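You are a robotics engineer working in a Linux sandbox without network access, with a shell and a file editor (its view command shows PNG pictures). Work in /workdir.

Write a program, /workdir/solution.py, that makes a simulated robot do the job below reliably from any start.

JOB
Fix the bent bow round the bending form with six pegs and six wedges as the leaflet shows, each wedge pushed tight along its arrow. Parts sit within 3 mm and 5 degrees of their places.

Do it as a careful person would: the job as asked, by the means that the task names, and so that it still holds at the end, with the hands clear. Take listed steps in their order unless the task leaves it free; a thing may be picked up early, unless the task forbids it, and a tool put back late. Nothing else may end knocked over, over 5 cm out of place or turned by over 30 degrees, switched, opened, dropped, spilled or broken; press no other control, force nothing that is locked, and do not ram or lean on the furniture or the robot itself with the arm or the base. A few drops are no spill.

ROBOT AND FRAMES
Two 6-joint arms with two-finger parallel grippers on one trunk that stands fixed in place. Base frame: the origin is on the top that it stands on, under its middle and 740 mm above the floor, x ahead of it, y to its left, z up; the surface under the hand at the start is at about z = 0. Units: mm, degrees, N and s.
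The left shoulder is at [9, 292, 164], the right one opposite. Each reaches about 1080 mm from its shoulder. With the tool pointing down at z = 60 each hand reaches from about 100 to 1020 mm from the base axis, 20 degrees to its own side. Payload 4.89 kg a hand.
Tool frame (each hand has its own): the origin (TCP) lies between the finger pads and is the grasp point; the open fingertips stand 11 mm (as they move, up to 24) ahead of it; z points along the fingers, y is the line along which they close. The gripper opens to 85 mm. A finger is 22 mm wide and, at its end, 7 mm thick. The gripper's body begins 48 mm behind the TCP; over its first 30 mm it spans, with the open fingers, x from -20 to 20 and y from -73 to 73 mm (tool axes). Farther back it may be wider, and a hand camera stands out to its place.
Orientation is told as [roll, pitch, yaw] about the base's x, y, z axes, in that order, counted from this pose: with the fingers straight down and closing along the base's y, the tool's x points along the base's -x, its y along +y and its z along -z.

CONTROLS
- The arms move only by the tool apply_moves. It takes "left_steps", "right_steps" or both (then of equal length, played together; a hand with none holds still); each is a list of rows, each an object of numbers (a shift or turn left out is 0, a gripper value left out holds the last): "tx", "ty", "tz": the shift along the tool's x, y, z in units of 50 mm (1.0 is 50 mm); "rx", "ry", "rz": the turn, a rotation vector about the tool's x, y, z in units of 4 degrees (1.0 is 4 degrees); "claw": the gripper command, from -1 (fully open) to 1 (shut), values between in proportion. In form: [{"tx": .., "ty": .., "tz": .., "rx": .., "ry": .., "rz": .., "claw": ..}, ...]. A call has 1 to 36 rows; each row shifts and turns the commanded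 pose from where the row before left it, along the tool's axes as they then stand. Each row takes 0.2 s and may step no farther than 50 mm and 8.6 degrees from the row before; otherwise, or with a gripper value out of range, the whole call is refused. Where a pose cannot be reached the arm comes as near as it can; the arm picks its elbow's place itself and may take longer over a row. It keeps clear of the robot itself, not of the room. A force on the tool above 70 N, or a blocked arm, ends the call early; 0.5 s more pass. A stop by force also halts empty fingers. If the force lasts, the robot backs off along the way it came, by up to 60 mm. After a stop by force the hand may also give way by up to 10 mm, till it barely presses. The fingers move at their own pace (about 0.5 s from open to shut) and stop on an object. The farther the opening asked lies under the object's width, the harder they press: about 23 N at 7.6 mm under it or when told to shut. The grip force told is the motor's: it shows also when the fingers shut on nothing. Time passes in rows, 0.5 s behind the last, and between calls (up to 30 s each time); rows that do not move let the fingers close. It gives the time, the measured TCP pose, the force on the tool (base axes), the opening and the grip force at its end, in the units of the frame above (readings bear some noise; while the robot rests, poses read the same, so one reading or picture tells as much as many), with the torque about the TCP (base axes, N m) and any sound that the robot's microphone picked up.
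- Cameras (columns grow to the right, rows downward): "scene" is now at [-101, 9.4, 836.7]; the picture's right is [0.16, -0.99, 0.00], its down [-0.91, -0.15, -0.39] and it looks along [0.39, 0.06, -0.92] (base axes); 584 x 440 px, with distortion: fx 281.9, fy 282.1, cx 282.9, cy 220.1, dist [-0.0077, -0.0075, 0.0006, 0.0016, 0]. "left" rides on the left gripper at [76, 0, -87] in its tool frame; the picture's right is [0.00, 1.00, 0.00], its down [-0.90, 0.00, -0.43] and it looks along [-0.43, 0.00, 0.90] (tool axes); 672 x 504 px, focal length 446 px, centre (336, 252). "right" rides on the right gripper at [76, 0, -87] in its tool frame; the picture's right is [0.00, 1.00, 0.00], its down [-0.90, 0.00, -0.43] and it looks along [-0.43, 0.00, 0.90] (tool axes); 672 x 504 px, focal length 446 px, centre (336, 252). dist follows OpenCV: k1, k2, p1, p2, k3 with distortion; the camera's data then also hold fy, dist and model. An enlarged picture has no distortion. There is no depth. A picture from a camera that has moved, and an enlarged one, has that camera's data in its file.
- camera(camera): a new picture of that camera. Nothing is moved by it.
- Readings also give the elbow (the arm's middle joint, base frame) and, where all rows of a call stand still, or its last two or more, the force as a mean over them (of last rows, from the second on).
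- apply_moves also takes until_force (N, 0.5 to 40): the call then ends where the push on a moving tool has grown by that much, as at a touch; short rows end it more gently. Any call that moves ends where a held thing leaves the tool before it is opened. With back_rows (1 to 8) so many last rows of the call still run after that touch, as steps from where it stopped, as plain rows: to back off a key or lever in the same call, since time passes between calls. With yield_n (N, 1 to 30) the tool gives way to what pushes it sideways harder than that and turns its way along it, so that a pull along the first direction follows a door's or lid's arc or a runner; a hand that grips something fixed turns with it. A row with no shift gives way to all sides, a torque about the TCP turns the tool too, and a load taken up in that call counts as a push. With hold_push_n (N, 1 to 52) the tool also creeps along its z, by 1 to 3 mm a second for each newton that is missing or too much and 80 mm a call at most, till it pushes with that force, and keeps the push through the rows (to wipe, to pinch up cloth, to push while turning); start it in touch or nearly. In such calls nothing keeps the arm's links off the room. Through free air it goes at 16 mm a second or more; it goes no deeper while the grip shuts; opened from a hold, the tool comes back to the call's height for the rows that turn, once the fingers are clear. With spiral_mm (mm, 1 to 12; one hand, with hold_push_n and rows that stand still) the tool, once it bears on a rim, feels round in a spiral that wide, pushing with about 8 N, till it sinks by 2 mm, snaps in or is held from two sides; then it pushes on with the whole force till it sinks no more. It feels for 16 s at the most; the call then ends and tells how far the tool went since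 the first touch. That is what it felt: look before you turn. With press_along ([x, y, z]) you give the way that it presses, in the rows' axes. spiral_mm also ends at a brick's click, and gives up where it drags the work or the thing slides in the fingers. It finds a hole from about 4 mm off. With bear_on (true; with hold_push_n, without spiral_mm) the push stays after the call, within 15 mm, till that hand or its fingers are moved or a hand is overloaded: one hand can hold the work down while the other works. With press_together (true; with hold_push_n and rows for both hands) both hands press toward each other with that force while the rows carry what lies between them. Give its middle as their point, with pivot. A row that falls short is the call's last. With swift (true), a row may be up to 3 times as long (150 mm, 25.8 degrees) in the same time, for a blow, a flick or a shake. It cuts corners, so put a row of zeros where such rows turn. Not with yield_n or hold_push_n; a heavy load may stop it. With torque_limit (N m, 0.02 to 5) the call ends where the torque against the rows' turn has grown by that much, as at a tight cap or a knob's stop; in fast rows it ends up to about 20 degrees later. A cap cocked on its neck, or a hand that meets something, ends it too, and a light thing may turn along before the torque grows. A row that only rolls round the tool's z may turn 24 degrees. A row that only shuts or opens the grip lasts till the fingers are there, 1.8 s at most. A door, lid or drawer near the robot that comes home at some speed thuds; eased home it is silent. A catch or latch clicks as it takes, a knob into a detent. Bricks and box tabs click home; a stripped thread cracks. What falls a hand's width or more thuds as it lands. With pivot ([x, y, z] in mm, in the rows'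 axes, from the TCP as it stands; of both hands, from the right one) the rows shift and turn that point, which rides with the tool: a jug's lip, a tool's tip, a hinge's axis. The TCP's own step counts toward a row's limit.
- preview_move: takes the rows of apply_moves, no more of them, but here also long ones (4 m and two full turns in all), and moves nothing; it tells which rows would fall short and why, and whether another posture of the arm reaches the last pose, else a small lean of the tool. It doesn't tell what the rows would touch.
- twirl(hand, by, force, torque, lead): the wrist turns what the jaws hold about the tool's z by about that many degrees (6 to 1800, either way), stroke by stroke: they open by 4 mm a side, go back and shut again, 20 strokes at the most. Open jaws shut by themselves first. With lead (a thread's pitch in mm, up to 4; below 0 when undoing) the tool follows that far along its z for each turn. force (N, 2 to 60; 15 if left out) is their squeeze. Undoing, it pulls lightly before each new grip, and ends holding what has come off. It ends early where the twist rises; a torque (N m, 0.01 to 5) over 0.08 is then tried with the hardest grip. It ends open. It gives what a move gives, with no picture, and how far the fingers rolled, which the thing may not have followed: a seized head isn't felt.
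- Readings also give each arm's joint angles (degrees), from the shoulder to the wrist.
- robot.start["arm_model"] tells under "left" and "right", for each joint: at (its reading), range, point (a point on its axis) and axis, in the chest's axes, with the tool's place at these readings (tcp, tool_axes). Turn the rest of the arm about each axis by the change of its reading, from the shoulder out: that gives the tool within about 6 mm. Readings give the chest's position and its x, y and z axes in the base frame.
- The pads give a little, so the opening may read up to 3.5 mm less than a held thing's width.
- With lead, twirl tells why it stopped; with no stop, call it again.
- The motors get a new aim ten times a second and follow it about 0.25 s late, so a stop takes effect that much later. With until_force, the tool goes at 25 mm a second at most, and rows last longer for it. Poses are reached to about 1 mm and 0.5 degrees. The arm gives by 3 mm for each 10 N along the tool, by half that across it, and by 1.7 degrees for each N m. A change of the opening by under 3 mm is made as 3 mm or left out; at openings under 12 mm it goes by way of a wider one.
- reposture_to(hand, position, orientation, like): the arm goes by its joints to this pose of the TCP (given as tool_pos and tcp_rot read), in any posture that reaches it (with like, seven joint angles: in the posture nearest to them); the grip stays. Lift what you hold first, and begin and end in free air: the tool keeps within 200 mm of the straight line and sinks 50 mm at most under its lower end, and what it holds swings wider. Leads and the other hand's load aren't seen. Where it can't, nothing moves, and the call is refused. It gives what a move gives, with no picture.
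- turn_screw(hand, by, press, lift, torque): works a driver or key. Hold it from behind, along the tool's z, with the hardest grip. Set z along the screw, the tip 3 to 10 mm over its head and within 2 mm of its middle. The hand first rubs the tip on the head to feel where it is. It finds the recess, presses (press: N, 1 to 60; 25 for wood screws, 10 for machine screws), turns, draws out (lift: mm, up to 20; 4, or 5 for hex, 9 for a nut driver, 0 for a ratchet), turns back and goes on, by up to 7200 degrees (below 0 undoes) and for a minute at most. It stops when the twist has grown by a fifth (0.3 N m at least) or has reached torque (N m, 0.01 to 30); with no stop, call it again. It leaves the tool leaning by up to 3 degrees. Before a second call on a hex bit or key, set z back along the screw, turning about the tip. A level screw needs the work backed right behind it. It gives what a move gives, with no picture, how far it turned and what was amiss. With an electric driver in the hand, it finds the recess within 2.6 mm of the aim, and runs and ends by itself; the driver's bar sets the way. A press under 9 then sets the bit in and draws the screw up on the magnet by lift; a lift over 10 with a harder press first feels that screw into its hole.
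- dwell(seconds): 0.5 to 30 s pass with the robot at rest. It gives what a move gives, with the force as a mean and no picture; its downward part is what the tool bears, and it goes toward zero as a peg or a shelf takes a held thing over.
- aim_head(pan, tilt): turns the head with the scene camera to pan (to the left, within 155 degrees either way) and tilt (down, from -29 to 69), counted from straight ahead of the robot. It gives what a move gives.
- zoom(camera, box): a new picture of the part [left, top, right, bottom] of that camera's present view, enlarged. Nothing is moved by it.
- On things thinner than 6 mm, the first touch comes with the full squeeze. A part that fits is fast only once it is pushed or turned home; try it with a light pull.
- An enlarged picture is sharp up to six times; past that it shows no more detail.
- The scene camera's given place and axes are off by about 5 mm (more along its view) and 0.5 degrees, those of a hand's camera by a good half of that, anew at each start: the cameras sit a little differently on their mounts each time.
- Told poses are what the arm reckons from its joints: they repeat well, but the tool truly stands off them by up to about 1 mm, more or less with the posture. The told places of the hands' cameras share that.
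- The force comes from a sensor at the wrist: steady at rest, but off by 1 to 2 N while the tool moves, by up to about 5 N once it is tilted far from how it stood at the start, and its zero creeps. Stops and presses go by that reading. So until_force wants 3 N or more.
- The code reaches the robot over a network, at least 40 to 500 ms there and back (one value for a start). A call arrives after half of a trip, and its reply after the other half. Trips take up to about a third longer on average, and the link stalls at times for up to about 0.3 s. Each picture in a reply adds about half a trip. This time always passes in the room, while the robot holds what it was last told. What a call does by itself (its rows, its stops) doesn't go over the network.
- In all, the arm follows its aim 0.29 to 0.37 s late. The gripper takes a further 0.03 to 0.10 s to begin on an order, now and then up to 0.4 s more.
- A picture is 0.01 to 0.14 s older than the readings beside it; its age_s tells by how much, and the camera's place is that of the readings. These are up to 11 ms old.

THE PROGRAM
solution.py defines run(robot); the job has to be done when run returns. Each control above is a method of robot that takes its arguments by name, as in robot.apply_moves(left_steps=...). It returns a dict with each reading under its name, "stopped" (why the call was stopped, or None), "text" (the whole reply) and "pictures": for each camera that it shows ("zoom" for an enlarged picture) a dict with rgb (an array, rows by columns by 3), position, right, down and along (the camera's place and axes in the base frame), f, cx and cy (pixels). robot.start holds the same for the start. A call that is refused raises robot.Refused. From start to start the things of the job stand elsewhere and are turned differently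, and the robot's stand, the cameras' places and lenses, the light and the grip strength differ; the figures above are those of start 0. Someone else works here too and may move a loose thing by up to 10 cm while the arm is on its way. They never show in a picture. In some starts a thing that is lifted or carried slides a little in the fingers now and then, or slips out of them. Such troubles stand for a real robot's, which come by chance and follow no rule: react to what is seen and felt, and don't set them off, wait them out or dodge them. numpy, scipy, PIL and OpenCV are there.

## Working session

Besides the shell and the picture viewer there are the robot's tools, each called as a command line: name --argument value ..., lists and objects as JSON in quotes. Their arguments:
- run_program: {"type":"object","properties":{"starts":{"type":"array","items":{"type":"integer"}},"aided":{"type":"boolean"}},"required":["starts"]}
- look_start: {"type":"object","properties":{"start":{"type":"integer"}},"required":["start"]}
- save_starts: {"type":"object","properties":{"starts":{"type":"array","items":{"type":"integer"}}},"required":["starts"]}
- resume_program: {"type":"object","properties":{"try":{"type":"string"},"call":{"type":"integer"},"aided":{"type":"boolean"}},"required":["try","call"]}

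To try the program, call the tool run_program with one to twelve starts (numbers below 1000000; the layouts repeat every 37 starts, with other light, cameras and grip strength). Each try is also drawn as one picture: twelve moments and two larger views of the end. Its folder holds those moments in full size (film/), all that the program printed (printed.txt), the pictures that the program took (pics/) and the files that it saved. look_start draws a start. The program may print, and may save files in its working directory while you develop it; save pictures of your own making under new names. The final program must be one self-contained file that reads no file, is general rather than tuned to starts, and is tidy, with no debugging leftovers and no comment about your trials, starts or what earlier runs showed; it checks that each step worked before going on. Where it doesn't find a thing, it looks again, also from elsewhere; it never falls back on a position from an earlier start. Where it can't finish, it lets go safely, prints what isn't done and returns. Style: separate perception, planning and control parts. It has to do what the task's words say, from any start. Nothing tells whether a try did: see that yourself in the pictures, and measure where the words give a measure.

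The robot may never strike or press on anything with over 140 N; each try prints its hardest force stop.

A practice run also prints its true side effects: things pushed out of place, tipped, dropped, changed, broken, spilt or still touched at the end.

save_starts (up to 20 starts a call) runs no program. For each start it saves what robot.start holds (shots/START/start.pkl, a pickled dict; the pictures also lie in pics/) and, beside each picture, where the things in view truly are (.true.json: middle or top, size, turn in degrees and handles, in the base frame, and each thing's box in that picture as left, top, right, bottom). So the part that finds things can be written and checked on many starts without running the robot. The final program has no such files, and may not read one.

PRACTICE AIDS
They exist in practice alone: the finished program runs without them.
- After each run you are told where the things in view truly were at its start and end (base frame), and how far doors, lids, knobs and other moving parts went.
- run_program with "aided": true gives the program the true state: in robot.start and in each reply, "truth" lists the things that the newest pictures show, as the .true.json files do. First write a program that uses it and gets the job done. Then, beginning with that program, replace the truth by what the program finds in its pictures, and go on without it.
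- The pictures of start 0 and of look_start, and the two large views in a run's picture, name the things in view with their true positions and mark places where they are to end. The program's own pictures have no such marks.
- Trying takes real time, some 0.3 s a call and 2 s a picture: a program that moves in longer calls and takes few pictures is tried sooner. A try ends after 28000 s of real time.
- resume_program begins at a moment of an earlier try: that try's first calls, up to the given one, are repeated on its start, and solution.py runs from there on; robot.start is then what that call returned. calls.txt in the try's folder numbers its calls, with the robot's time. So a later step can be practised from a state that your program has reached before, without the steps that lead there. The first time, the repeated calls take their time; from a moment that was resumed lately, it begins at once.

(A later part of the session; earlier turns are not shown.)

```bash
cd /workdir; sed -n 330,345p src/10_geometry.py; cat src/24_bench.py src/26_close.py src/30_planning.py
```

```text
PEG_LYING = Posture(PEG, shift(z=8) @ turn(y=90), (0, 180),
                    joined(grips(x, 0, 2, 0, (45, 55), 16, 10) for x in (16, 24, 2)))
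WEDGE_UPRIGHT = Posture(WEDGE, shift(z=11), (0,), joined(
    wedge_grips(x, face, LEANS, low) for x in (-12, -26, 4) for face, low in ((1, 4), (-1, 10))))
WEDGE_ON_SIDE = Posture(WEDGE, shift(z=5.46) @ turn(y=WEDGE_TAPER) @ turn(x=90), (0,),
                        joined(grips(x, 0, 2, 0, (50, 40), 22) for x in (-6, 4)))
WEDGE_ON_END = Posture(WEDGE, shift(z=30) @ turn(y=-90), (0, 180),
                       grips(-5, 0, 12, 0, (-45,), 15, 9))
BLOCK_FLAT = Posture(BLOCK, shift(z=13), (0, 180), [])
LEAFLET_LEANING = Posture(LEAFLET, shift(z=132.5) @ turn(y=-63), (0,), [])

# For each shape the posture that it is used in comes first; each of the others
# is turned into the one before it by a regrasp.
POSTURES = {BOW: [BOW_FLAT], PEG: [PEG_UPRIGHT, PEG_LYING], BLOCK: [BLOCK_FLAT],
            WEDGE: [WEDGE_UPRIGHT, WEDGE_ON_END, WEDGE_ON_SIDE], LEAFLET: [LEAFLET_LEANING]}

# ---- what stands where

class Bench:
    """The table with the board, the things that lie about and those in their places."""

    def __init__(self, board, table):
        self.table = table
        self.loose, self.fitted = [], {}
        self.set_board(board)

    def set_board(self, board):
        self.board = board
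        far, wide = self.table[1][0] + 20, 3000
        self.top = Solid(board, oblong((-wide, -wide), (wide, wide)), -wide, 0)
        self.wall = Solid(board, oblong((far, -wide), (wide, wide)), 0, wide)
        self.fixture = [Solid(board, BOARD_OUTLINE, 0, BOARD_TOP),
                        Solid(board, FORM_OUTLINE, 0, FORM_TOP)]

    def all_of(self, shape):
        return [part for part in self.loose if part.shape is shape]

    def forget(self, *parts):
        self.loose = [part for part in self.loose if part not in parts]

    def note(self, part):
        """Enter a part, in place of an older sighting of it."""
        reach = 18 if part.shape in (PEG, WEDGE) else np.inf
        self.forget(*(old for old in self.all_of(part.shape) if apart(old.spot, part.spot) < reach))
        self.loose.append(part)

    def room(self):
        """The table, the wall and the leaflet with the space behind it."""
        return [self.top, self.wall] + [
            Solid(leaflet.pose, LEAFLET.pieces[0], -300, LEAFLET.height / 2, margin=5)
            for leaflet in self.all_of(LEAFLET)]

    def things(self, but=None):
        return self.fixture + joined(
            part.solids for part in self.loose + list(self.fitted.values())
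            if part is not but and part.shape is not LEAFLET)

    def on_table(self, points):
        local = carry(inverse(self.board), points)[..., :2]
        return ((local > self.table[0]) & (local < self.table[1])).all(-1)

    def grounded(self, points):
        """The points, moved onto the surface that a thing would rest on there."""
        points = np.array(points, float) * (1, 1, 0)
        heights = [solid.top * (solid.distance(points + (0, 0, 1)) < 0)
                   for solid in self.fixture + joined(block.solids for block in self.all_of(BLOCK))]
        points[..., 2] = np.max(heights, axis=0)
        return points

    def spots(self, step):
        """A grid over the table top, in the board's frame."""
        low, high = self.table
        return carry(self.board, grid_of(np.arange(low[0], high[0], step),
                                         np.arange(low[1], high[1], step)))


# ---- finding the loose things

Search = namedtuple("Search", "blur least reach step yaw_step")
Search.__doc__ = """How a shape is searched for: as a patch of its colour that is at
`least` so strong after a `blur`, and then within `reach` of the patch."""
SEARCHES = {WEDGE: Search(7, 0.25, 20, 4, 12), PEG: Search(7, 0.4, 28, 4, 12),
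            BLOCK: Search(25, 0.35, 40, 8, 10), BOW: Search(60, 0.02, 130, 10, 8),
            LEAFLET: Search(70, 0.4, 130, 13, 6)}


def refit(view, part, others, reach=3.0, least_seen=0.25):
    """A resting part fitted anew, and how sure that is, from 0 to 1."""
    size = np.abs(part.shape.points[:, 0]).max()
    spin = 0 if part.posture is PEG_UPRIGHT else np.degrees(reach / size)
    fit = fit_shape(view, part.shape, part.pose, (reach, reach, 0, 0, 0, spin), reach,
                    others=others)
    colour = colour_share(view, part.shape, fit.pose, others)
    sure = (fit.support * ramp(colour, 0.0, 0.5) * ramp(fit.seen, least_seen, 2 * least_seen)
            * ramp(fit.weakest, -0.4, 0.4))
    return resting(part.posture, fit.pose), float(sure)


def identify(view, shape, centre, others, postures=None):
    """The part that rests near `centre`, in its likeliest posture, and how sure that is."""
    search, found = SEARCHES[shape], [(None, 0.0)]
    for posture in postures or POSTURES[shape]:
        yaws = np.arange(0, 360 / len(posture.alike), search.yaw_step)
        if posture is PEG_UPRIGHT:
            yaws = [0]
        elif shape is LEAFLET:
            yaws = np.arange(-30, 31, search.yaw_step)
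        spot, score = sweep(view, posture, centre, search.reach, search.step, yaws)
        if score > 0.12:
            spot, _ = sweep(view, posture, place_of(spot), search.step, search.step / 3,
                            yaw_of(spot) + np.linspace(-1, 1, 7) * search.yaw_step)
            found.append(refit(view, Part(posture, spot), others, max(3.0, search.step / 2)))
    return max(found, key=lambda pair: pair[1])


def find_parts(view, bench, shape, least_sure=0.6):
    """The loose parts of a shape that a view shows, pegs in their block aside."""
    search, step, small = SEARCHES[shape], 4.0, shape in (PEG, WEDGE)
    backdrop = bench.room()[2:] * (shape is not LEAFLET)
    others = backdrop + bench.fixture + joined(
        part.solids for part in bench.loose + list(bench.fitted.values())
        if (part not in bench.loose or part.shape is not shape or in_block(part))
        and part.shape is not LEAFLET and (shape is not BLOCK or not in_block(part)))
    ground = bench.grounded(bench.spots(step)) if small else bench.spots(step)
    middles = ground + (0, 0, POSTURES[shape][-1].rest[2, 3])
    cover = view.sample(view.likeness(shape), middles) * view.shows(middles, others)
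    for solid in backdrop + bench.fixture[:1] * (not small):
        cover *= solid.distance(middles) > 25
    cover = ndimage.gaussian_filter(cover, search.blur / step)
    peaks = (cover > search.least) & (
        cover == ndimage.maximum_filter(cover, round(2 * search.reach / step)))
    sightings = [identify(view, shape, centre, others)
                 for centre in ground[peaks][np.argsort(-cover[peaks])][:12]]
    found = []
    for part, sure in sorted(sightings, key=lambda pair: -pair[1]):
        if sure > least_sure and all(apart(part.spot, other.spot) > 18 for other in found):
            found.append(part)
    return found if small else found[:1]


def in_block(part):
    return part.posture is PEG_UPRIGHT and abs(part.spot[2, 3] - BLOCK_SLOTS[0, 2]) < 1


def pegs_in(view, block):
    """The pegs that stand in the block, or may do so out of sight."""
    pegs = [Part(PEG_UPRIGHT, block.spot @ shift(*slot)) for slot in BLOCK_SLOTS]
    return [peg for peg in pegs if view.shows(carry(peg.pose, PEG.sparse)).mean() < 0.7
            or refit(view, peg, block.solids, 2.0)[1] > 0.4]


# ---- parts in the hand and on the board

def refit_load(view, tool, shape, held, others):
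    """How a part lies in the hand, which it may have slid or swivelled in."""
    pad, in_pad = tool @ PAD, inverse(PAD) @ held
    step = np.degrees(4.0 / np.linalg.norm(carry(in_pad, shape.sparse), axis=1).max())
    spin = 0.0 if shape is PEG else 2.5
    still = fit_shape(view, shape, tool @ held, (0.4, 0.4, 0.3, 0.2, 0.2, spin), 2.0, pad, others)
    slid = max((fit_shape(view, shape, pad @ shift(z=out) @ turn(y=swivel) @ in_pad,
                          (2.5, 0.7, 2.5, 1.0, step, spin), 3.0, pad, others)
                for swivel in step * np.arange(-(12 // step), 12 // step + 1) for out in (0, 4)),
               key=lambda fit: fit.support)
    fit = slid if slid.support > still.support + 0.1 else still
    return inverse(tool) @ fit.pose, fit.support


def board_at_arrow(view, board, station, others):
    """The board's pose, shifted to where a view has a station's arrow."""
    arrow = fit_shape(view, ARROW_HEAD, board @ station.arrow, (1.5, 1.5, 0, 0, 0, 0), 2.5,
                      others=others)
    if arrow.weakest > 0.5 and arrow.seen > 0.8:
        return arrow.pose @ inverse(station.arrow)
    return board


def read_wedge(view, board, station, expected, others):
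    """A wedge's state at its station, measured from the arrow, and how sure that is."""
    board = board_at_arrow(view, board, station, others)
    fits = [fit_shape(view, WEDGE, board @ station.wedge_at(advance, expected.gap, swing),
                      (3, 3, 0, 0, 0, 3), 2.0, others=others)
            for advance in expected.advance + np.array([0, -2, 2, -5, 5, -9])
            for swing in expected.swing + np.array([0, 4])]
    fit = max(fits, key=lambda each: each.support + 0.3 * each.weakest)
    return station.state_of(inverse(board) @ fit.pose), fit.support


# =============================================================================
# Planning: the arms' reach, clear routes and choices of grip
# =============================================================================

TRUNK = [Rod((0, 0, 0), (-65, 0, 330), 27), Rod((-65, 0, 330), (-110, 0, 900), 27),
         Solid(shift(), circle(np.arange(0, 360, 30)) * 58, 0, 40)]
MOST_TWIST = 172.0


class Arm:
    """One arm's geometry. All of its methods take tool poses, one or a stack."""

    def __init__(self, model, chest):
        base, shoulder, _, elbow, wrist, bend, flange = np.array(model["point"]) + chest
        across, along = np.array(model["axis"])[[1, 6]]
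        self.base, self.side = base, np.sign(base[1])
        self.shoulder_offset = abs((shoulder - base) @ across)
        self.wrist_offset = abs((bend - base) @ across)
        self.upper_arm = np.linalg.norm(np.cross(elbow - shoulder, across))
        self.forearm = np.linalg.norm(np.cross(wrist - elbow, across))
        self.wrist_link = np.linalg.norm(np.cross(flange - bend, along))
        self.hand = abs((model["tcp"] + chest - bend) @ along)

    def posture(self, tools):
        """Whether poses are in reach, the hand's turn, and where the joints are."""
        centre = tools[..., :3, 3] - self.hand * tools[..., :3, 2]
        out = centre - self.base
        radius = np.hypot(out[..., 0], out[..., 1])
        heading = np.degrees(np.arctan2(out[..., 1], out[..., 0])
                             + self.side * np.arcsin(np.minimum(1, self.wrist_offset / radius)))
        ahead, left = circle(heading), circle(heading + 90)
        link = unit(np.cross(tools[..., :3, 2], left))
        twist = np.degrees(np.arctan2(-(link * tools[..., :3, 1]).sum(-1),
                                      -(link * tools[..., :3, 0]).sum(-1)))
        bend = centre - self.wrist_link * link
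        forward, up = ((bend - self.base) * ahead).sum(-1), bend[..., 2] - self.base[2]
        span = np.hypot(forward, up)
        rise = np.arctan2(up, forward) + np.arccos(np.clip(
            (self.upper_arm ** 2 + span ** 2 - self.forearm ** 2) / (2 * self.upper_arm * span),
            -1, 1))
        upper = self.upper_arm * (np.cos(rise)[..., None] * ahead
                                  + np.sin(rise)[..., None] * (0, 0, 1))
        inward = -self.side * left
        shoulder = self.base + self.shoulder_offset * inward
        reached = ((radius > self.wrist_offset + 25) & (np.abs(twist) < MOST_TWIST)
                   & (span > 148) & (span < self.upper_arm + self.forearm - 15))
        return reached, heading + twist, (shoulder, shoulder + upper, self.base + upper,
                                          bend - self.wrist_offset * inward, bend, centre)

    def links(self, tools):
        """The arm as rods, from its base out."""
        joints = self.posture(tools)[2]
        base = np.broadcast_to(self.base, joints[0].shape)
        chain = (base * (1, 1, 0), base, *joints, tools[..., :3, 3] - 100 * tools[..., :3, 2])
        return [Rod(*ends, radius) for *ends, radius
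                in zip(chain, chain[1:], (76, 70, 60, 62, 48, 46, 46, 44))]

    def as_obstacles(self, tool):
        return self.links(tool) + [Solid(tool, oblong((-57, -73), (100, 73)), -125, FINGERTIP)]

    def coordinates(self, tool):
        """A pose as place, lean and yaw, the yaw counted on the way the wrist turns."""
        axis = np.cross((0, 0, -1.0), tool[:3, 2])
        lean = unit(axis) * np.degrees(np.arctan2(np.linalg.norm(axis), -tool[2, 2]))
        yaw = yaw_of(inverse(turn(*lean)) @ tool @ FINGERS_DOWN)
        wound = self.posture(tool)[1]
        return np.r_[place_of(tool), lean[:2], wound + wrap(yaw - wound)]


def track_through(stops, pace, turn_pace):
    """The poses on straight lines between stops, which are given as coordinates."""
    rows = []
    for a, b in zip(stops, stops[1:]):
        turning = np.linalg.norm((b - a)[3:5]) + abs(b[5] - a[5])
        count = np.ceil(max(np.linalg.norm((b - a)[:3]) / pace, turning / turn_pace, 1))
        rows.extend(np.linspace(a, b, int(count) + 1)[1:])
    rows, track = np.array(rows), np.tile(np.eye(4), (len(rows), 1, 1))
    lean = Rotation.from_rotvec(rows[:, [3, 4, 5]] * (1, 1, 0), degrees=True)
    yaw = Rotation.from_rotvec(rows[:, [3, 4, 5]] * (0, 0, 1), degrees=True)
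    track[:, :3, :3], track[:, :3, 3] = (lean * yaw).as_matrix(), rows[:, :3]
    return track @ FINGERS_DOWN


def hand_points(opening, load=None):
    """Points on the hand, and on a part that it holds, in the tool frame."""
    clouds = [] if load is None else [carry(load.pose, load.shape.sparse)]
    for low, high in gripper_boxes(opening) + CAMERA_BOXES:
        spacing = 8 if low[2] > -20 else 22
        points = lattice(*(np.linspace(a, b, int(np.ceil((b - a) / spacing)) + 1)
                           for a, b in zip(low, high)))
        clouds.append(points[(np.isclose(points, low) | np.isclose(points, high)).sum(1) >= 2])
    return np.vstack(clouds)


def clearance(arm, tools, body, obstacles):
    """For each pose, how far the hand and arm stay from the obstacles and each other."""
    links = arm.links(tools)
    points = body @ tools[:, :3, :3].transpose(0, 2, 1) + tools[:, None, :3, 3]
    shares = np.linspace(0, 1, 5)[:, None, None]
    beads = np.concatenate([rod.start + shares * (rod.end - rod.start) for rod in links[2:]])
    points = np.concatenate([beads.transpose(1, 0, 2), points], axis=1)
    radii = np.r_[np.repeat([rod.radius for rod in links[2:]], len(shares)), np.zeros(len(body))]
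    beyond_forearm = slice(3 * len(shares), None)
    gaps = np.full(points.shape[:2], np.inf)
    for rod in links[:3]:
        gaps[:, beyond_forearm] = np.minimum(gaps[:, beyond_forearm],
                                             rod.distance(points[:, beyond_forearm]))
    for obstacle in obstacles:
        low = points[..., 2] - radii < obstacle.top + 30
        gaps[low] = np.minimum(gaps[low], obstacle.distance(points[low]) - obstacle.margin)
    return np.where(arm.posture(tools)[0], (gaps - radii).min(1), -np.inf)


def detours(arm, start, goal):
    """Lists of stops that lead from one pose to another, the likeliest first."""
    a, b = arm.coordinates(start), arm.coordinates(goal)
    yield [a, b]
    heights = [z for z in np.r_[max(a[2], b[2]), 130:400:45] if z >= max(a[2], b[2])]
    over = [[a, np.r_[a[:2], z, a[3:]], np.r_[b[:2], z, b[3:]], b] for z in heights]
    yield from over[:3]
    hubs = lattice(np.arange(120, 481, 90), arm.base[1] + np.arange(-720, 721, 90), heights[:5])
    lengths = sum(np.linalg.norm(hubs - end[:3], axis=1) for end in (a, b))
    for hub in hubs[np.argsort(lengths)][:40]:
        middle = np.r_[hub, (a[3:] + b[3:]) / 2]
        first, last = (np.r_[end[:2], hub[2], end[3:]] for end in (a, b))
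        yield [a, first, middle, last, b]
        yield [a, np.r_[hub, a[3:]], np.r_[hub, b[3:]], b]
    yield from over[3:]


def clear_routes(arm, start, goal, body, obstacles):
    """Routes that keep well off the obstacles, or as far off as their ends do."""
    ends = np.array([start, goal])
    at_ends = np.nan_to_num(clearance(arm, ends, body, obstacles), neginf=0.0)
    tight = []
    for stops in detours(arm, start, goal):
        track = track_through(stops, 16, 6)
        if np.abs(np.diff(arm.posture(track)[1])).max(initial=0) > 90:
            continue
        away = np.linalg.norm(track[:, None, :3, 3] - ends[:, :3, 3], axis=2)
        allowed = (at_ends - 1 + 0.2 * np.maximum(away - 60, 0)).min(1)
        gaps = clearance(arm, track, body, obstacles)
        if (gaps >= np.minimum(allowed, 14)).all():
            yield stops
        elif (gaps >= np.minimum(allowed, 4)).all():
            tight.append(stops)
    yield from tight


def way_out(tool):
    """The poses by which a hand leaves a grip: up, then back along the fingers."""
    lifted = shift(z=30) @ tool
    return [lifted, lifted @ shift(z=-55)]


def way_in(arm, tool):
    """The way out of a grip, backward, as a track."""
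    stops = [arm.coordinates(pose) for pose in way_out(tool)[::-1] + [tool]]
    return np.concatenate([[way_out(tool)[-1]], track_through(stops, 15, 6)])


def rest_pose(arm):
    """Where a hand waits: off to its own side."""
    x, y, _ = arm.base + 380 * circle(arm.side * 100)
    return hand_down(x, y, 340, arm.side * 80)


def overlooks(arm, point, heights, obstacles):
    """Poses from which a hand's camera has a point in the middle of its view."""
    facing = np.degrees(np.arctan2(*(point - arm.base)[1::-1]))
    poses = np.array([hand_down(*(point - circle(facing + yaw) * back)[:2], z, facing + yaw)
                      for yaw in (0, 45, -45, 90, -90, 135, -135, 180) for z in heights
                      for back in (0.15 * z, 0.45 * z)])
    return list(poses[clearance(arm, poses, hand_points(FULL_OPENING), obstacles) > 15])


# ---- choosing a grip

Load = namedtuple("Load", "shape pose")
Load.__doc__ = "A part in the hand, with its pose in the tool frame."
Move = namedtuple("Move", "arm part grip take target final")
Move.__doc__ = """Taking a part with the tool at `take` and bringing it to `target`: to its
place on the board if `final`, else to where it can be taken anew."""


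def takes(arm, part, part_grips, bench, robot):
    """The grips that are free, each with its tool pose and a cost."""
    others = bench.room()[1:] + bench.things(but=part) + robot
    for grip, yaw in itertools.product(part_grips, part.posture.alike):
        tool = part.spot @ turn(z=yaw) @ grip.pose
        body = hand_points(grip.opening)
        if clearance(arm, tool[None], body, [bench.top])[0] > 1:
            gap = clearance(arm, way_in(arm, tool), body, others).min()
            if gap > 0.5:
                yield grip, tool, 12 * max(0, 10 - gap) + 2 * tilt_of(tool)


def can_give(move, bench, robot):
    """Whether the hand can bring the part of a move to its target."""
    load = Load(move.part.shape, inverse(move.take) @ move.part.pose)
    way = way_in(move.arm, move.target @ inverse(load.pose))
    things, room = bench.things(but=move.part), bench.room() + robot
    return (clearance(move.arm, way, hand_points(move.grip.opening),
                      room + things * (not move.final)).min() > 1
            and clearance(move.arm, way[:1], hand_points(move.grip.opening, load),
                          room + things)[0] > 1)


def regrasp_targets(arm, part, final_grips, bench, robot):
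    """Poses to put a part down in, one posture nearer to the one it is used in."""
    posture = POSTURES[part.shape][max(0, part.regrasps - 1)]
    yaws = np.arange(0, 360, 30)
    if part.shape is not BOW:
        return [bench.board @ level(0, 0, FORM_TOP, yaw) @ posture.rest for yaw in yaws]
    spots = bench.spots(40).reshape(-1, 3)
    spots = spots[np.argsort(np.linalg.norm(spots - place_of(part.spot), axis=1))]
    others = bench.room()[1:] + bench.things(but=part) + robot + arm.links(rest_pose(arm))[:1]
    found = []
    for spot, yaw in itertools.product(spots[:400], yaws):
        pose = level(*spot, yaw) @ posture.rest
        points = carry(pose, BOW.sparse)
        if (bench.on_table(points).all()
                and all(other.distance(points).min() > 25 for other in others)
                and any(cost < 1 for *_, cost
                        in takes(arm, resting(posture, pose), final_grips[:2], bench, robot)
                        )):
            found.append(pose)
            if len(found) == 16:
                break
    return found


def moves(shape, goals, bench, arms, busy_arm):
    """The moves that bring a part of this shape on toward its place, the best first.

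    `goals` are pairs of a grip and the poses that it can bring the part to. What
    lies on the board comes first, then what needs no regrasp.
    """
    final_grips = [grip for grip, _ in goals]
    for on_board, final in itertools.product((True, False), repeat=2):
        options = []
        for part, arm in itertools.product(bench.all_of(shape), arms):
            if (part.spot[2, 3] > BOARD_TOP - 1) != on_board or (final and part.regrasps):
                continue
            robot = TRUNK + joined(other.as_obstacles(rest_pose(other))
                                   for other in arms if other is not arm)
            distance = np.linalg.norm(place_of(part.spot) - arm.base)
            free = list(takes(arm, part, final_grips if final else part.posture.grips,
                              bench, robot))
            if free and not final:
                targets = regrasp_targets(arm, part, final_grips, bench, robot)
            for grip, take, cost in free:
                cost += 0.3 * distance + 40 * (arm is not busy_arm)
                if final:
                    rank = [each is grip for each in final_grips].index(True)
                    targets, cost = goals[rank][1], cost + 25 * rank
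                for target in targets:
                    give = target @ inverse(part.pose) @ take
                    turning = abs(arm.posture(give)[1] - arm.posture(take)[1])
                    options.append((cost + 0.1 * turning + 0.1 * apart(give, take), robot,
                                    Move(arm, part, grip, take, target, final)))
        for _, robot, move in sorted(options, key=lambda option: option[0]):
            if can_give(move, bench, robot):
                yield move


def bow_goals(board):
    """The bow is laid down forward of its seat, leaving room for the inner finger."""
    return [(grip, [board @ shift(x=26 + abs(angle) / 5) @ BOW_SEAT])
            for angle in (0, 15, -15, 30, -30) for grip in bow_grips(angle)]


def peg_goals(board, station):
    targets = [board @ station.peg @ turn(z=yaw) for yaw in range(0, 360, 30)]
    return [(grip, targets) for grip in PEG_UPRIGHT.grips[:2]]


def wedge_path(station):
    """The states that a wedge goes through from where it is put down.

    It starts swung out, with room for a finger between it and the bow.
    """
    if station.on_leg:
        states = (0, 2.0, 21), (8, 1.0, 10), (14, 0.8, 4), (20, 0.5, 0), (24, 0.3, 0)
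    else:
        states = (1, 1.8, 18), (10, 0.7, 10), (16, 0.3, 5), (21, 0.2, 1), (24, 0.8, -2)
    return [WedgeState(*state) for state in states]


def wedge_goals(board, station):
    target = board @ station.wedge_at(*wedge_path(station)[0])
    return [(wedge_grips(-29, station.side, low=7)[0], [target])]


def wedge_pusher(station):
    """The shut hand behind a wedge's thick end, in the wedge's frame."""
    outward = -station.side * (7 if station.on_leg else 5)
    behind = -WEDGE_LENGTH / 2 - FINGER_HALF_WIDTH
    return shift(behind, outward, FINGERTIP + 5 - WEDGE.height / 2) @ turn(x=180)
```

```bash
cd /workdir; cat src/40_control.py src/50_job.py
```

```text
# =============================================================================
# Control: the hands and the cameras
# =============================================================================

MOST_ROWS, ROW_SHIFT, ROW_TURN = 36, 50.0, 4.0
STILL = {"tx": 0.0}


class Link:
    """The robot with its latest readings."""

    def __init__(self, robot):
        self.robot, self.reading = robot, robot.start


class Head:
    """The scene camera."""

    def __init__(self, link):
        self.link, self.mount, self.colour = link, np.eye(4), np.zeros(3)
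        self.whole = View(link.robot.start["pictures"]["scene"], self.mount)

    def look(self, centre=None, reach=None):
        """A view of all, or of what lies within `reach` of `centre`."""
        box = np.r_[0, 0, self.whole.size - 1]
        if centre is not None:
            corners = self.whole.pixels(centre + lattice((-reach, reach), (-reach, reach), [0]))
            box = np.r_[corners.min(0), corners.max(0)].clip(0, np.tile(box[2:], 2))
        reply = self.link.robot.zoom(camera="scene", box=[int(edge) for edge in box])
        return View(reply["pictures"]["zoom"], self.mount).balance(self.colour)


class Hand:
    """One arm with its gripper and its camera."""

    def __init__(self, link, name):
        self.link, self.name = link, name
        start = link.robot.start
        self.arm = Arm(start["arm_model"][name], np.array(start["chest position"]))
        self.mount, self.colour = np.eye(4), np.zeros(3)
        self.board = None  # where this arm's own reckoning has the board
        self.load = None

    def _read(self, key):
        return self.link.reading[f"{self.name}_{key}"]

    @property
    def pose(self):
        angles = Rotation.from_euler("xyz", self._read("tcp_rot"), degrees=True)
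        return shift(*self._read("tool_pos")) @ turn(*angles.as_rotvec(degrees=True)) @ FINGERS_DOWN

    @property
    def opening(self):
        return self._read("gripper_width")

    @property
    def force(self):
        return np.array(self._read("ft_force"))

    def look(self):
        picture = self.link.robot.camera(camera=self.name)["pictures"][self.name]
        return View(picture, self.mount, self.pose, self.opening).balance(self.colour)

    def _rows(self, track):
        steps = inverse(np.concatenate([[self.pose], track[:-1]])) @ track
        return [dict(zip(("tx", "ty", "tz", "rx", "ry", "rz"),
                         np.r_[place_of(step) / ROW_SHIFT, rotation_of(step) / ROW_TURN].tolist()))
                for step in steps]

    def _play(self, rows, **options):
        """Play rows. Returns why they were stopped, if they were."""
        for first in range(0, len(rows), MOST_ROWS):
            steps = {f"{self.name}_steps": rows[first:first + MOST_ROWS]}
            self.link.reading = self.link.robot.apply_moves(**steps, **options)
            if self.load and self.opening < 3:
                shape, self.load = self.load.shape, None
                raise Slipped(shape, place_of(self.pose))
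            if self.link.reading["stopped"]:
                return self.link.reading["stopped"]
        return None

    def reaches(self, track):
        """Whether the robot finds every pose of a track in reach."""
        picked = np.unique(np.linspace(0, len(track) - 1, MOST_ROWS).round().astype(int))
        reply = self.link.robot.preview_move(**{f"{self.name}_steps": self._rows(track[picked])})
        return "fall short" not in reply["text"]

    def follow(self, stops, pace, opening=None, touch=None):
        """Go through stops at `pace` mm a row. Tells whether it ended at a touch."""
        rows = self._rows(track_through(stops, pace, 8.0)) + [STILL]
        if opening is not None:
            rows[0]["claw"] = claw_for(opening)
        stopped = self._play(rows, **({} if touch is None else {"until_force": touch}))
        if stopped and "as was asked" not in stopped:
            raise Trouble(f"the {self.name} hand {stopped}")
        return bool(stopped)

    def move(self, *goals, pace=20.0, opening=None, touch=None):
        stops = [self.arm.coordinates(pose) for pose in (self.pose, *goals)]
        return self.follow(stops, pace, opening, touch)

    def move_exactly(self, goal, pace=20.0, opening=None):
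        self.move(goal, pace=pace, opening=opening)
        distance, angle = difference(self.pose, goal)
        if distance > 1.0 or angle > 0.6:
            self.move(goal)

    def press(self, force, seconds, **options):
        """Stand still and push along the fingers."""
        self._play([STILL] * round(seconds / 0.2), hold_push_n=force, **options)

    def set_opening(self, opening):
        self._play([{"claw": claw_for(opening)}, STILL])

    def release(self, opening):
        self.load = None
        self.set_opening(opening)


def claw_for(opening):
    return float(np.clip(1 - 2 * opening / FULL_OPENING, -1, 1))


# =============================================================================
# The job
# =============================================================================

ATTEMPTS = 6
TIGHT_ADVANCE = 28.2  # the play of bow and peg is used up by here
TIGHT_FORCE = 3.0


class Worker:
    """Gets about the bench, finds parts, picks them up and puts them down."""

    def __init__(self, robot):
        self.link = Link(robot)
        self.head = Head(self.link)
        self.hands = [Hand(self.link, name) for name in ("left", "right")]
        self.busy = self.hands[0]
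        self.bench = None

    def other(self, hand):
        return self.hands[hand is self.hands[0]]

    # ---- getting about

    def obstacles(self, hand):
        other = self.other(hand)
        robot = TRUNK + other.arm.as_obstacles(other.pose)
        if other.load:
            robot += other.load.shape.solids(other.pose @ other.load.pose)
        if self.bench is None:
            return robot + [Solid(shift(), oblong((350, -2000), (2000, 2000)), 0, 290)]
        return robot + self.bench.room() + self.bench.things()

    def travel(self, hand, goal, opening=None, onward=()):
        """Go by a clear route. The poses `onward` have to be in reach from there."""
        body = hand_points(max(hand.opening, opening or 0), hand.load)
        routes = clear_routes(hand.arm, hand.pose, goal, body, self.obstacles(hand))
        beyond = [hand.arm.coordinates(pose) for pose in onward]
        for stops in itertools.islice(routes, 4):
            if hand.reaches(track_through(stops + beyond, 30, 12)):
                hand.follow(stops, 30 if hand.load else 45, opening)
                return
        raise NoWay(f"the {hand.name} hand finds no clear way")

    def rest(self, hand):
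        if difference(hand.pose, rest_pose(hand.arm))[0] > 10:
            self.travel(hand, rest_pose(hand.arm))

    def make_way_for(self, hand):
        self.rest(self.other(hand))
        self.busy = hand

    def rise(self, hand, height):
        """Straight up, till the fingertips are at least so high."""
        lack = height - carry(hand.pose, (0, 0, FINGERTIP))[2]
        if lack > 1:
            hand.move(shift(z=lack) @ hand.pose)

    # ---- looking

    def get_ready(self):
        """Find the furniture and the parts, and calibrate the three cameras."""
        for hand in self.hands:
            self.rise(hand, 315)
        for hand in self.hands:
            self.rest(hand)
        whole = self.head.look()
        self.head.colour = table_colour([whole])
        board = find_board(whole, (400, 0), 300, np.arange(-30, 31, 2))
        if board is None:
            raise Trouble("the board was not found")
        bench = Bench(board, find_table(whole.balance(self.head.colour), board))
        for leaflet in find_parts(whole, bench, LEAFLET):
            bench.note(leaflet)
        if not bench.loose:
            raise Trouble("the leaflet was not found")
        self.bench = bench
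        self.survey(BLOCK, BOW, WEDGE)
        for hand in self.hands[::-1]:
            self.calibrate_hand(hand)
        self.rest(self.busy)
        bench.set_board(self.busy.board)
        close = self.head.look(place_of(bench.board), 190)
        self.head.mount, _ = calibrate([close], bench.board, board_known=True)
        bench.forget(*bench.loose)
        self.survey(LEAFLET, BLOCK, BOW, WEDGE)

    def calibrate_hand(self, hand):
        self.make_way_for(hand)
        views = []
        for yaw, height in ((90, 200), (30, 270), (-30, 170), (-90, 230), (-170, 200)):
            yaw *= hand.arm.side
            x, y, _ = place_of(self.bench.board) - circle(yaw) * (0.15 * height + 20)
            self.travel(hand, hand_down(x, y, height, yaw), opening=0)
            views.append(hand.look())
        hand.mount, hand.board = calibrate(views, self.bench.board)
        hand.colour = table_colour(views)

    def take_stock(self, view, *shapes):
        """Enter what a view shows. Tells how many parts that is."""
        count = 0
        for shape in shapes:
            for part in find_parts(view, self.bench, shape):
                self.bench.note(part)
                count += 1
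                if shape is BLOCK:
                    self.bench.forget(*filter(in_block, self.bench.loose))
                    self.bench.loose += pegs_in(view, part)
        return count

    def survey(self, *shapes):
        """Look the table over with the scene camera."""
        low, high = self.bench.table
        small = [shape for shape in shapes if shape in (PEG, WEDGE)]
        large = [shape for shape in shapes if shape not in small]
        if large:
            whole = self.head.look()
            for shape in large:
                for part in find_parts(whole, self.bench, shape, least_sure=0.45):
                    self.bench.note(part)
                    self.take_stock(self.head.look(place_of(part.pose), 260), shape)
        if small:
            for share in lattice((1 / 4, 3 / 4), (1 / 6, 1 / 2, 5 / 6), [0]):
                centre = carry(self.bench.board, np.r_[low + (high - low) * share[:2], 0])
                self.take_stock(self.head.look(centre, 235), *small)

    def look_over(self, point, heights=(230, 280)):
        """A view of a place from above by the nearer hand, or None."""
        for hand in sorted(self.hands, key=lambda each: np.linalg.norm(point - each.arm.base)
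                           - 150 * (each is self.busy)):
            self.make_way_for(hand)
            for pose in overlooks(hand.arm, point, heights, self.obstacles(hand))[:3]:
                with contextlib.suppress(NoWay):
                    self.travel(hand, pose, opening=0)
                    return hand.look()
        return None

    def look_for(self, shape, point):
        """Look for a kind of part round a place. Tells whether any is seen."""
        view = self.look_over(point)
        return view is not None and self.take_stock(view, *[BLOCK] * (shape is PEG), shape) > 0

    def search(self, shape):
        """Look everywhere: with the scene camera, then from above, spot by spot."""
        for hand in self.hands:
            self.rest(hand)
        self.survey(*[BLOCK] * (shape is PEG), shape)
        spots = self.bench.spots(200).reshape(-1, 3) + (100, 100, 0)
        for spot in sorted(spots, key=lambda spot: np.linalg.norm(spot - place_of(self.bench.board))):
            if self.bench.all_of(shape):
                return
            if self.bench.on_table(spot):
                self.look_for(shape, spot)
        raise Trouble(f"no {shape.name} was found")

    # ---- handling

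    def approach(self, shape, goals):
        """Bring a hand over the part that is best to take. Returns the move."""
        if not self.bench.all_of(shape):
            self.search(shape)
        options = moves(shape, goals, self.bench, [hand.arm for hand in self.hands], self.busy.arm)
        for move in itertools.islice(options, 25):
            hand = self.hands[move.arm is self.hands[1].arm]
            self.make_way_for(hand)
            lifted, hover = way_out(move.take)
            with contextlib.suppress(NoWay):
                self.travel(hand, hover, move.grip.opening, onward=(lifted, move.take))
                return move
        self.bench.forget(*self.bench.all_of(shape))
        raise Trouble(f"no {shape.name} can be reached")

    def confirm(self, move):
        """Look at a part from over it. Returns the move as corrected, if it still holds."""
        hand, bench, old = self.busy, self.bench, move.part
        view, others = hand.look(), bench.things(but=old)
        part, sure = refit(view, old, others, 4.0, least_seen=0.1)
        if old.shape is WEDGE or (old.shape is PEG and not in_block(old)):
            part, sure = max((part, sure), identify(view, old.shape, place_of(old.spot), others),
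                             key=lambda pair: pair[1])
        bench.forget(old)
        if sure < 0.5:
            self.look_for(old.shape, place_of(old.spot))
            return None
        bench.note(part)
        take = part.pose @ inverse(old.pose) @ move.take
        distance, angle = difference(take, move.take)
        if part.posture is not old.posture or distance > 12 or angle > 12:
            return None
        obstacles = bench.room()[1:] + bench.things(but=part)
        free = clearance(hand.arm, way_in(hand.arm, take), hand_points(move.grip.opening), obstacles)
        return move._replace(part=part, take=take) if free.min() > 0 else None

    def pick(self, move):
        hand = self.busy
        hand.move(way_out(move.take)[0])
        hand.move(move.take, pace=5, touch=6)
        if difference(hand.pose, move.take)[0] < 2.5:
            hand.set_opening(0)
        if abs(hand.opening - move.grip.width) > 4.5:
            hand.set_opening(move.grip.opening)
            self.bench.forget(move.part)
            raise Trouble(f"the {move.part.shape.name} was missed")
        hand.load = Load(move.part.shape, inverse(move.take) @ move.part.pose)
        self.bench.forget(move.part)
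        hand.move(*way_out(hand.pose), pace=12)

    def check_load(self, hand, view, tool):
        held, support = refit_load(view, tool, *hand.load, self.bench.things())
        if support > 0.5:
            hand.load = Load(hand.load.shape, held)
        return support > 0.5

    def put_down(self, hand, target, opening):
        give = target @ inverse(hand.load.pose)
        hand.move_exactly(shift(z=26) @ give, pace=12)
        hand.move(shift(z=-6) @ give, pace=4, touch=6)
        hand.release(opening)

    def set_aside(self, move):
        """Put the load down where it can be taken anew."""
        hand, shape = self.busy, move.part.shape
        self.travel(hand, way_out(move.target @ inverse(hand.load.pose))[1])
        if shape is not BOW:
            self.check_load(hand, hand.look(), hand.pose)
        self.put_down(hand, move.target, move.grip.opening)
        hand.move(*way_out(hand.pose), pace=12)
        self.bench.note(resting(POSTURES[shape][max(0, move.part.regrasps - 1)], move.target))

    def fetch(self, shape, goals):
        """Get a part into a hand, held so that it can go to its place. Returns the move."""
        for _ in range(12):
            if shape is BOW:
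                for bow in self.bench.all_of(BOW):
                    self.look_for(BOW, place_of(bow.spot))
            move = self.confirm(self.approach(shape, goals))
            if move is not None:
                self.pick(move)
                if move.final:
                    return move
                self.set_aside(move)
        raise Trouble(f"no {shape.name} could be taken")


class Job(Worker):
    """The leaflet's steps."""

    def on_board(self, hand, pose):
        """A pose on the bench, as one arm's own reckoning has it."""
        return hand.board @ inverse(self.bench.board) @ pose

    # ---- the bow

    def lay_bow(self):
        move = self.fetch(BOW, bow_goals(self.bench.board))
        hand, helper = self.busy, self.other(self.busy)
        target = self.on_board(hand, move.target)
        self.travel(hand, shift(z=42) @ target @ inverse(hand.load.pose))
        self.travel(helper, helper.board @ hand_down(-75, 0, 230, 0), opening=0)
        view = helper.look()
        board = board_in_view(view, helper.board)
        self.check_load(hand, view, board @ inverse(hand.board) @ hand.pose)
        self.put_down(hand, target, 24)
        self.rise(hand, 90)
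        laid = inverse(hand.board) @ target
        self.bench.note(resting(BOW_FLAT, move.target))

        def pusher(reach, height):
            return hand.board @ hand_down(BOW_OUTER + 7 + reach, 0, height + FINGERTIP, 0) @ turn(
                z=90 * np.sign(wrap(yaw_of(hand.pose @ FINGERS_DOWN))) * -1)

        start = laid[0, 3] + 5
        hand.move(pusher(start, 90), opening=0)
        if hand.move(pusher(start, 44), pace=5, touch=6):
            raise Trouble("the bow does not lie where it was put")
        hand.move(pusher(-6, 44), pace=3, touch=15)
        hand.move(pusher(15, 44), pusher(15, 110))
        fit = fit_shape(helper.look(), BOW, board @ BOW_SEAT, (3, 3, 0, 0, 0, 2),
                        others=self.bench.fixture)
        distance, angle = difference(fit.pose, board @ BOW_SEAT)
        if fit.support < 0.6 or distance > 1.8 or angle > 1.5:
            raise Trouble("the bow does not sit round the form")
        self.bench.forget(*self.bench.all_of(BOW))
        self.bench.fitted[BOW] = resting(BOW_FLAT, self.bench.board @ BOW_SEAT)

    # ---- the pegs

    def set_peg(self, station):
        move = self.fetch(PEG, peg_goals(self.bench.board, station))
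        hand = self.busy
        target = self.on_board(hand, move.target)
        if not any(self.insert_peg(hand, station, target.copy()) for _ in range(3)):
            raise Trouble("the peg does not go into its hole")
        hand.release(26)
        self.bench.fitted[PEG, station] = resting(PEG_UPRIGHT, self.bench.board @ station.peg)
        self.press_peg(hand, station)

    def insert_peg(self, hand, station, target):
        """Tells whether the peg in the hand has gone well into its hole."""
        self.travel(hand, shift(z=75) @ target @ inverse(hand.load.pose))
        view = hand.look()
        self.check_load(hand, view, hand.pose)
        hole = find_hole(view, carry(hand.board, station.hole - (0, 0, 1)), 4)
        if hole is not None:
            target[:2, 3] = hole[:2]
        give = target @ inverse(hand.load.pose)
        hand.move_exactly(shift(z=HOLE_DEPTH + 4) @ give, pace=12)
        hand.move(give, pace=3, touch=8)
        for options in ({}, {"spiral_mm": 4}):
            if hand.pose[2, 3] > give[2, 3] + 3:
                hand.press(15, 2.0, **options)
        if hand.pose[2, 3] < give[2, 3] + 8:
            return True
        hand.move(shift(z=50) @ hand.pose, pace=8)
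        return False

    def press_peg(self, hand, station):
        """Push on a peg's head, and feel whether it stands at full depth."""
        head = carry(hand.board @ station.peg, (0, 0, PEG.height / 2 + FINGERTIP))
        home = hand_down(*head, yaw_of(hand.pose @ FINGERS_DOWN))
        self.rise(hand, 90)
        hand.move(shift(z=17) @ home, opening=0)
        hand.move(shift(z=-6) @ home, pace=3, touch=10)
        proud = hand.pose[2, 3] - home[2, 3]
        self.rise(hand, 100)
        if abs(proud) > 2.5:
            raise Trouble("the peg does not stand at full depth")

    # ---- the wedges

    def drive_wedge(self, station):
        move = self.fetch(WEDGE, wedge_goals(self.bench.board, station))
        hand = self.busy
        self.travel(hand, shift(z=60) @ self.on_board(hand, move.target) @ inverse(hand.load.pose))
        view = hand.look()
        board = board_at_arrow(view, hand.board, station, self.bench.things())
        self.check_load(hand, view, hand.pose)
        path = wedge_path(station)
        self.put_down(hand, board @ station.wedge_at(*path[0]), 23)
        self.rise(hand, 68)
        self.bench.note(resting(WEDGE_UPRIGHT, move.target))
        self.push_wedge(hand, board, station, path)

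    def push_wedge(self, hand, board, station, path):
        pusher = wedge_pusher(station)
        track = [board @ station.wedge_at(*state) @ pusher for state in path]
        start = track[0] @ shift(x=-4)
        hand.move(shift(z=33) @ start, opening=0)
        if hand.move(start, pace=5, touch=6):
            raise Trouble("the wedge does not lie where it was put")
        hand.move(*track, pace=3, touch=12)
        self.bench.forget(*[part for part in self.bench.all_of(WEDGE) if apart(part.spot, start) < 60])
        way, state = (board @ station.frame)[:3, 0], path[-1]
        inward = station.side * (board @ station.frame)[:3, 1]
        for _ in range(8):
            state, support = read_wedge(hand.look(), board, station, state, self.bench.things())
            if support < 0.5:
                raise Trouble("the wedge is not at its peg")
            lack = TIGHT_ADVANCE - state.advance
            if lack < 0.3 or (-hand.force @ way > TIGHT_FORCE and lack < 2.1):
                break
            askew = np.radians(state.swing - station.drawn.swing) * WEDGE_LENGTH / 2
            step = min(lack, max(1.0, lack - 1))
            hand.move(shift(*(way * step + inward * np.clip(askew, -1, 1))) @ hand.pose, pace=1.5)
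            state = state._replace(advance=state.advance + step)
        hand.move(hand.pose @ shift(x=-4), shift(z=65) @ hand.pose @ shift(x=-4), pace=12)
        self.bench.fitted[WEDGE, station] = resting(
            WEDGE_UPRIGHT, self.bench.board @ station.wedge_at(*state))

    # ---- all of it

    def recover(self, trouble):
        """Get the hands free and clear, and find what has fallen."""
        for hand in self.hands:
            if hand.load:
                hand.release(hand.opening + 14)
            self.rise(hand, 100)
        if isinstance(trouble, Slipped):
            self.look_for(trouble.shape, trouble.place * (1, 1, 0))

    def attempt(self, name, step, *arguments):
        for _ in range(ATTEMPTS):
            try:
                step(*arguments)
                print(f"done: {name}")
                return True
            except (Trouble, self.link.robot.Refused) as trouble:
                print(f"{name}: {trouble}")
                self.recover(trouble)
        return False

    def steps(self):
        return ([("find the parts", self.get_ready), ("lay the bow", self.lay_bow)]
                + [(f"set the {each.name} peg", self.set_peg, each) for each in STATIONS]
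                + [(f"drive the {each.name} wedge", self.drive_wedge, each) for each in STATIONS])


def run(robot):
    job = Job(robot)
    steps = job.steps()
    while steps and job.attempt(*steps[0]):
        steps.pop(0)
    for hand in job.hands:
        job.rest(hand)
    for name, *_ in steps:
        print(f"NOT DONE: {name}")
```

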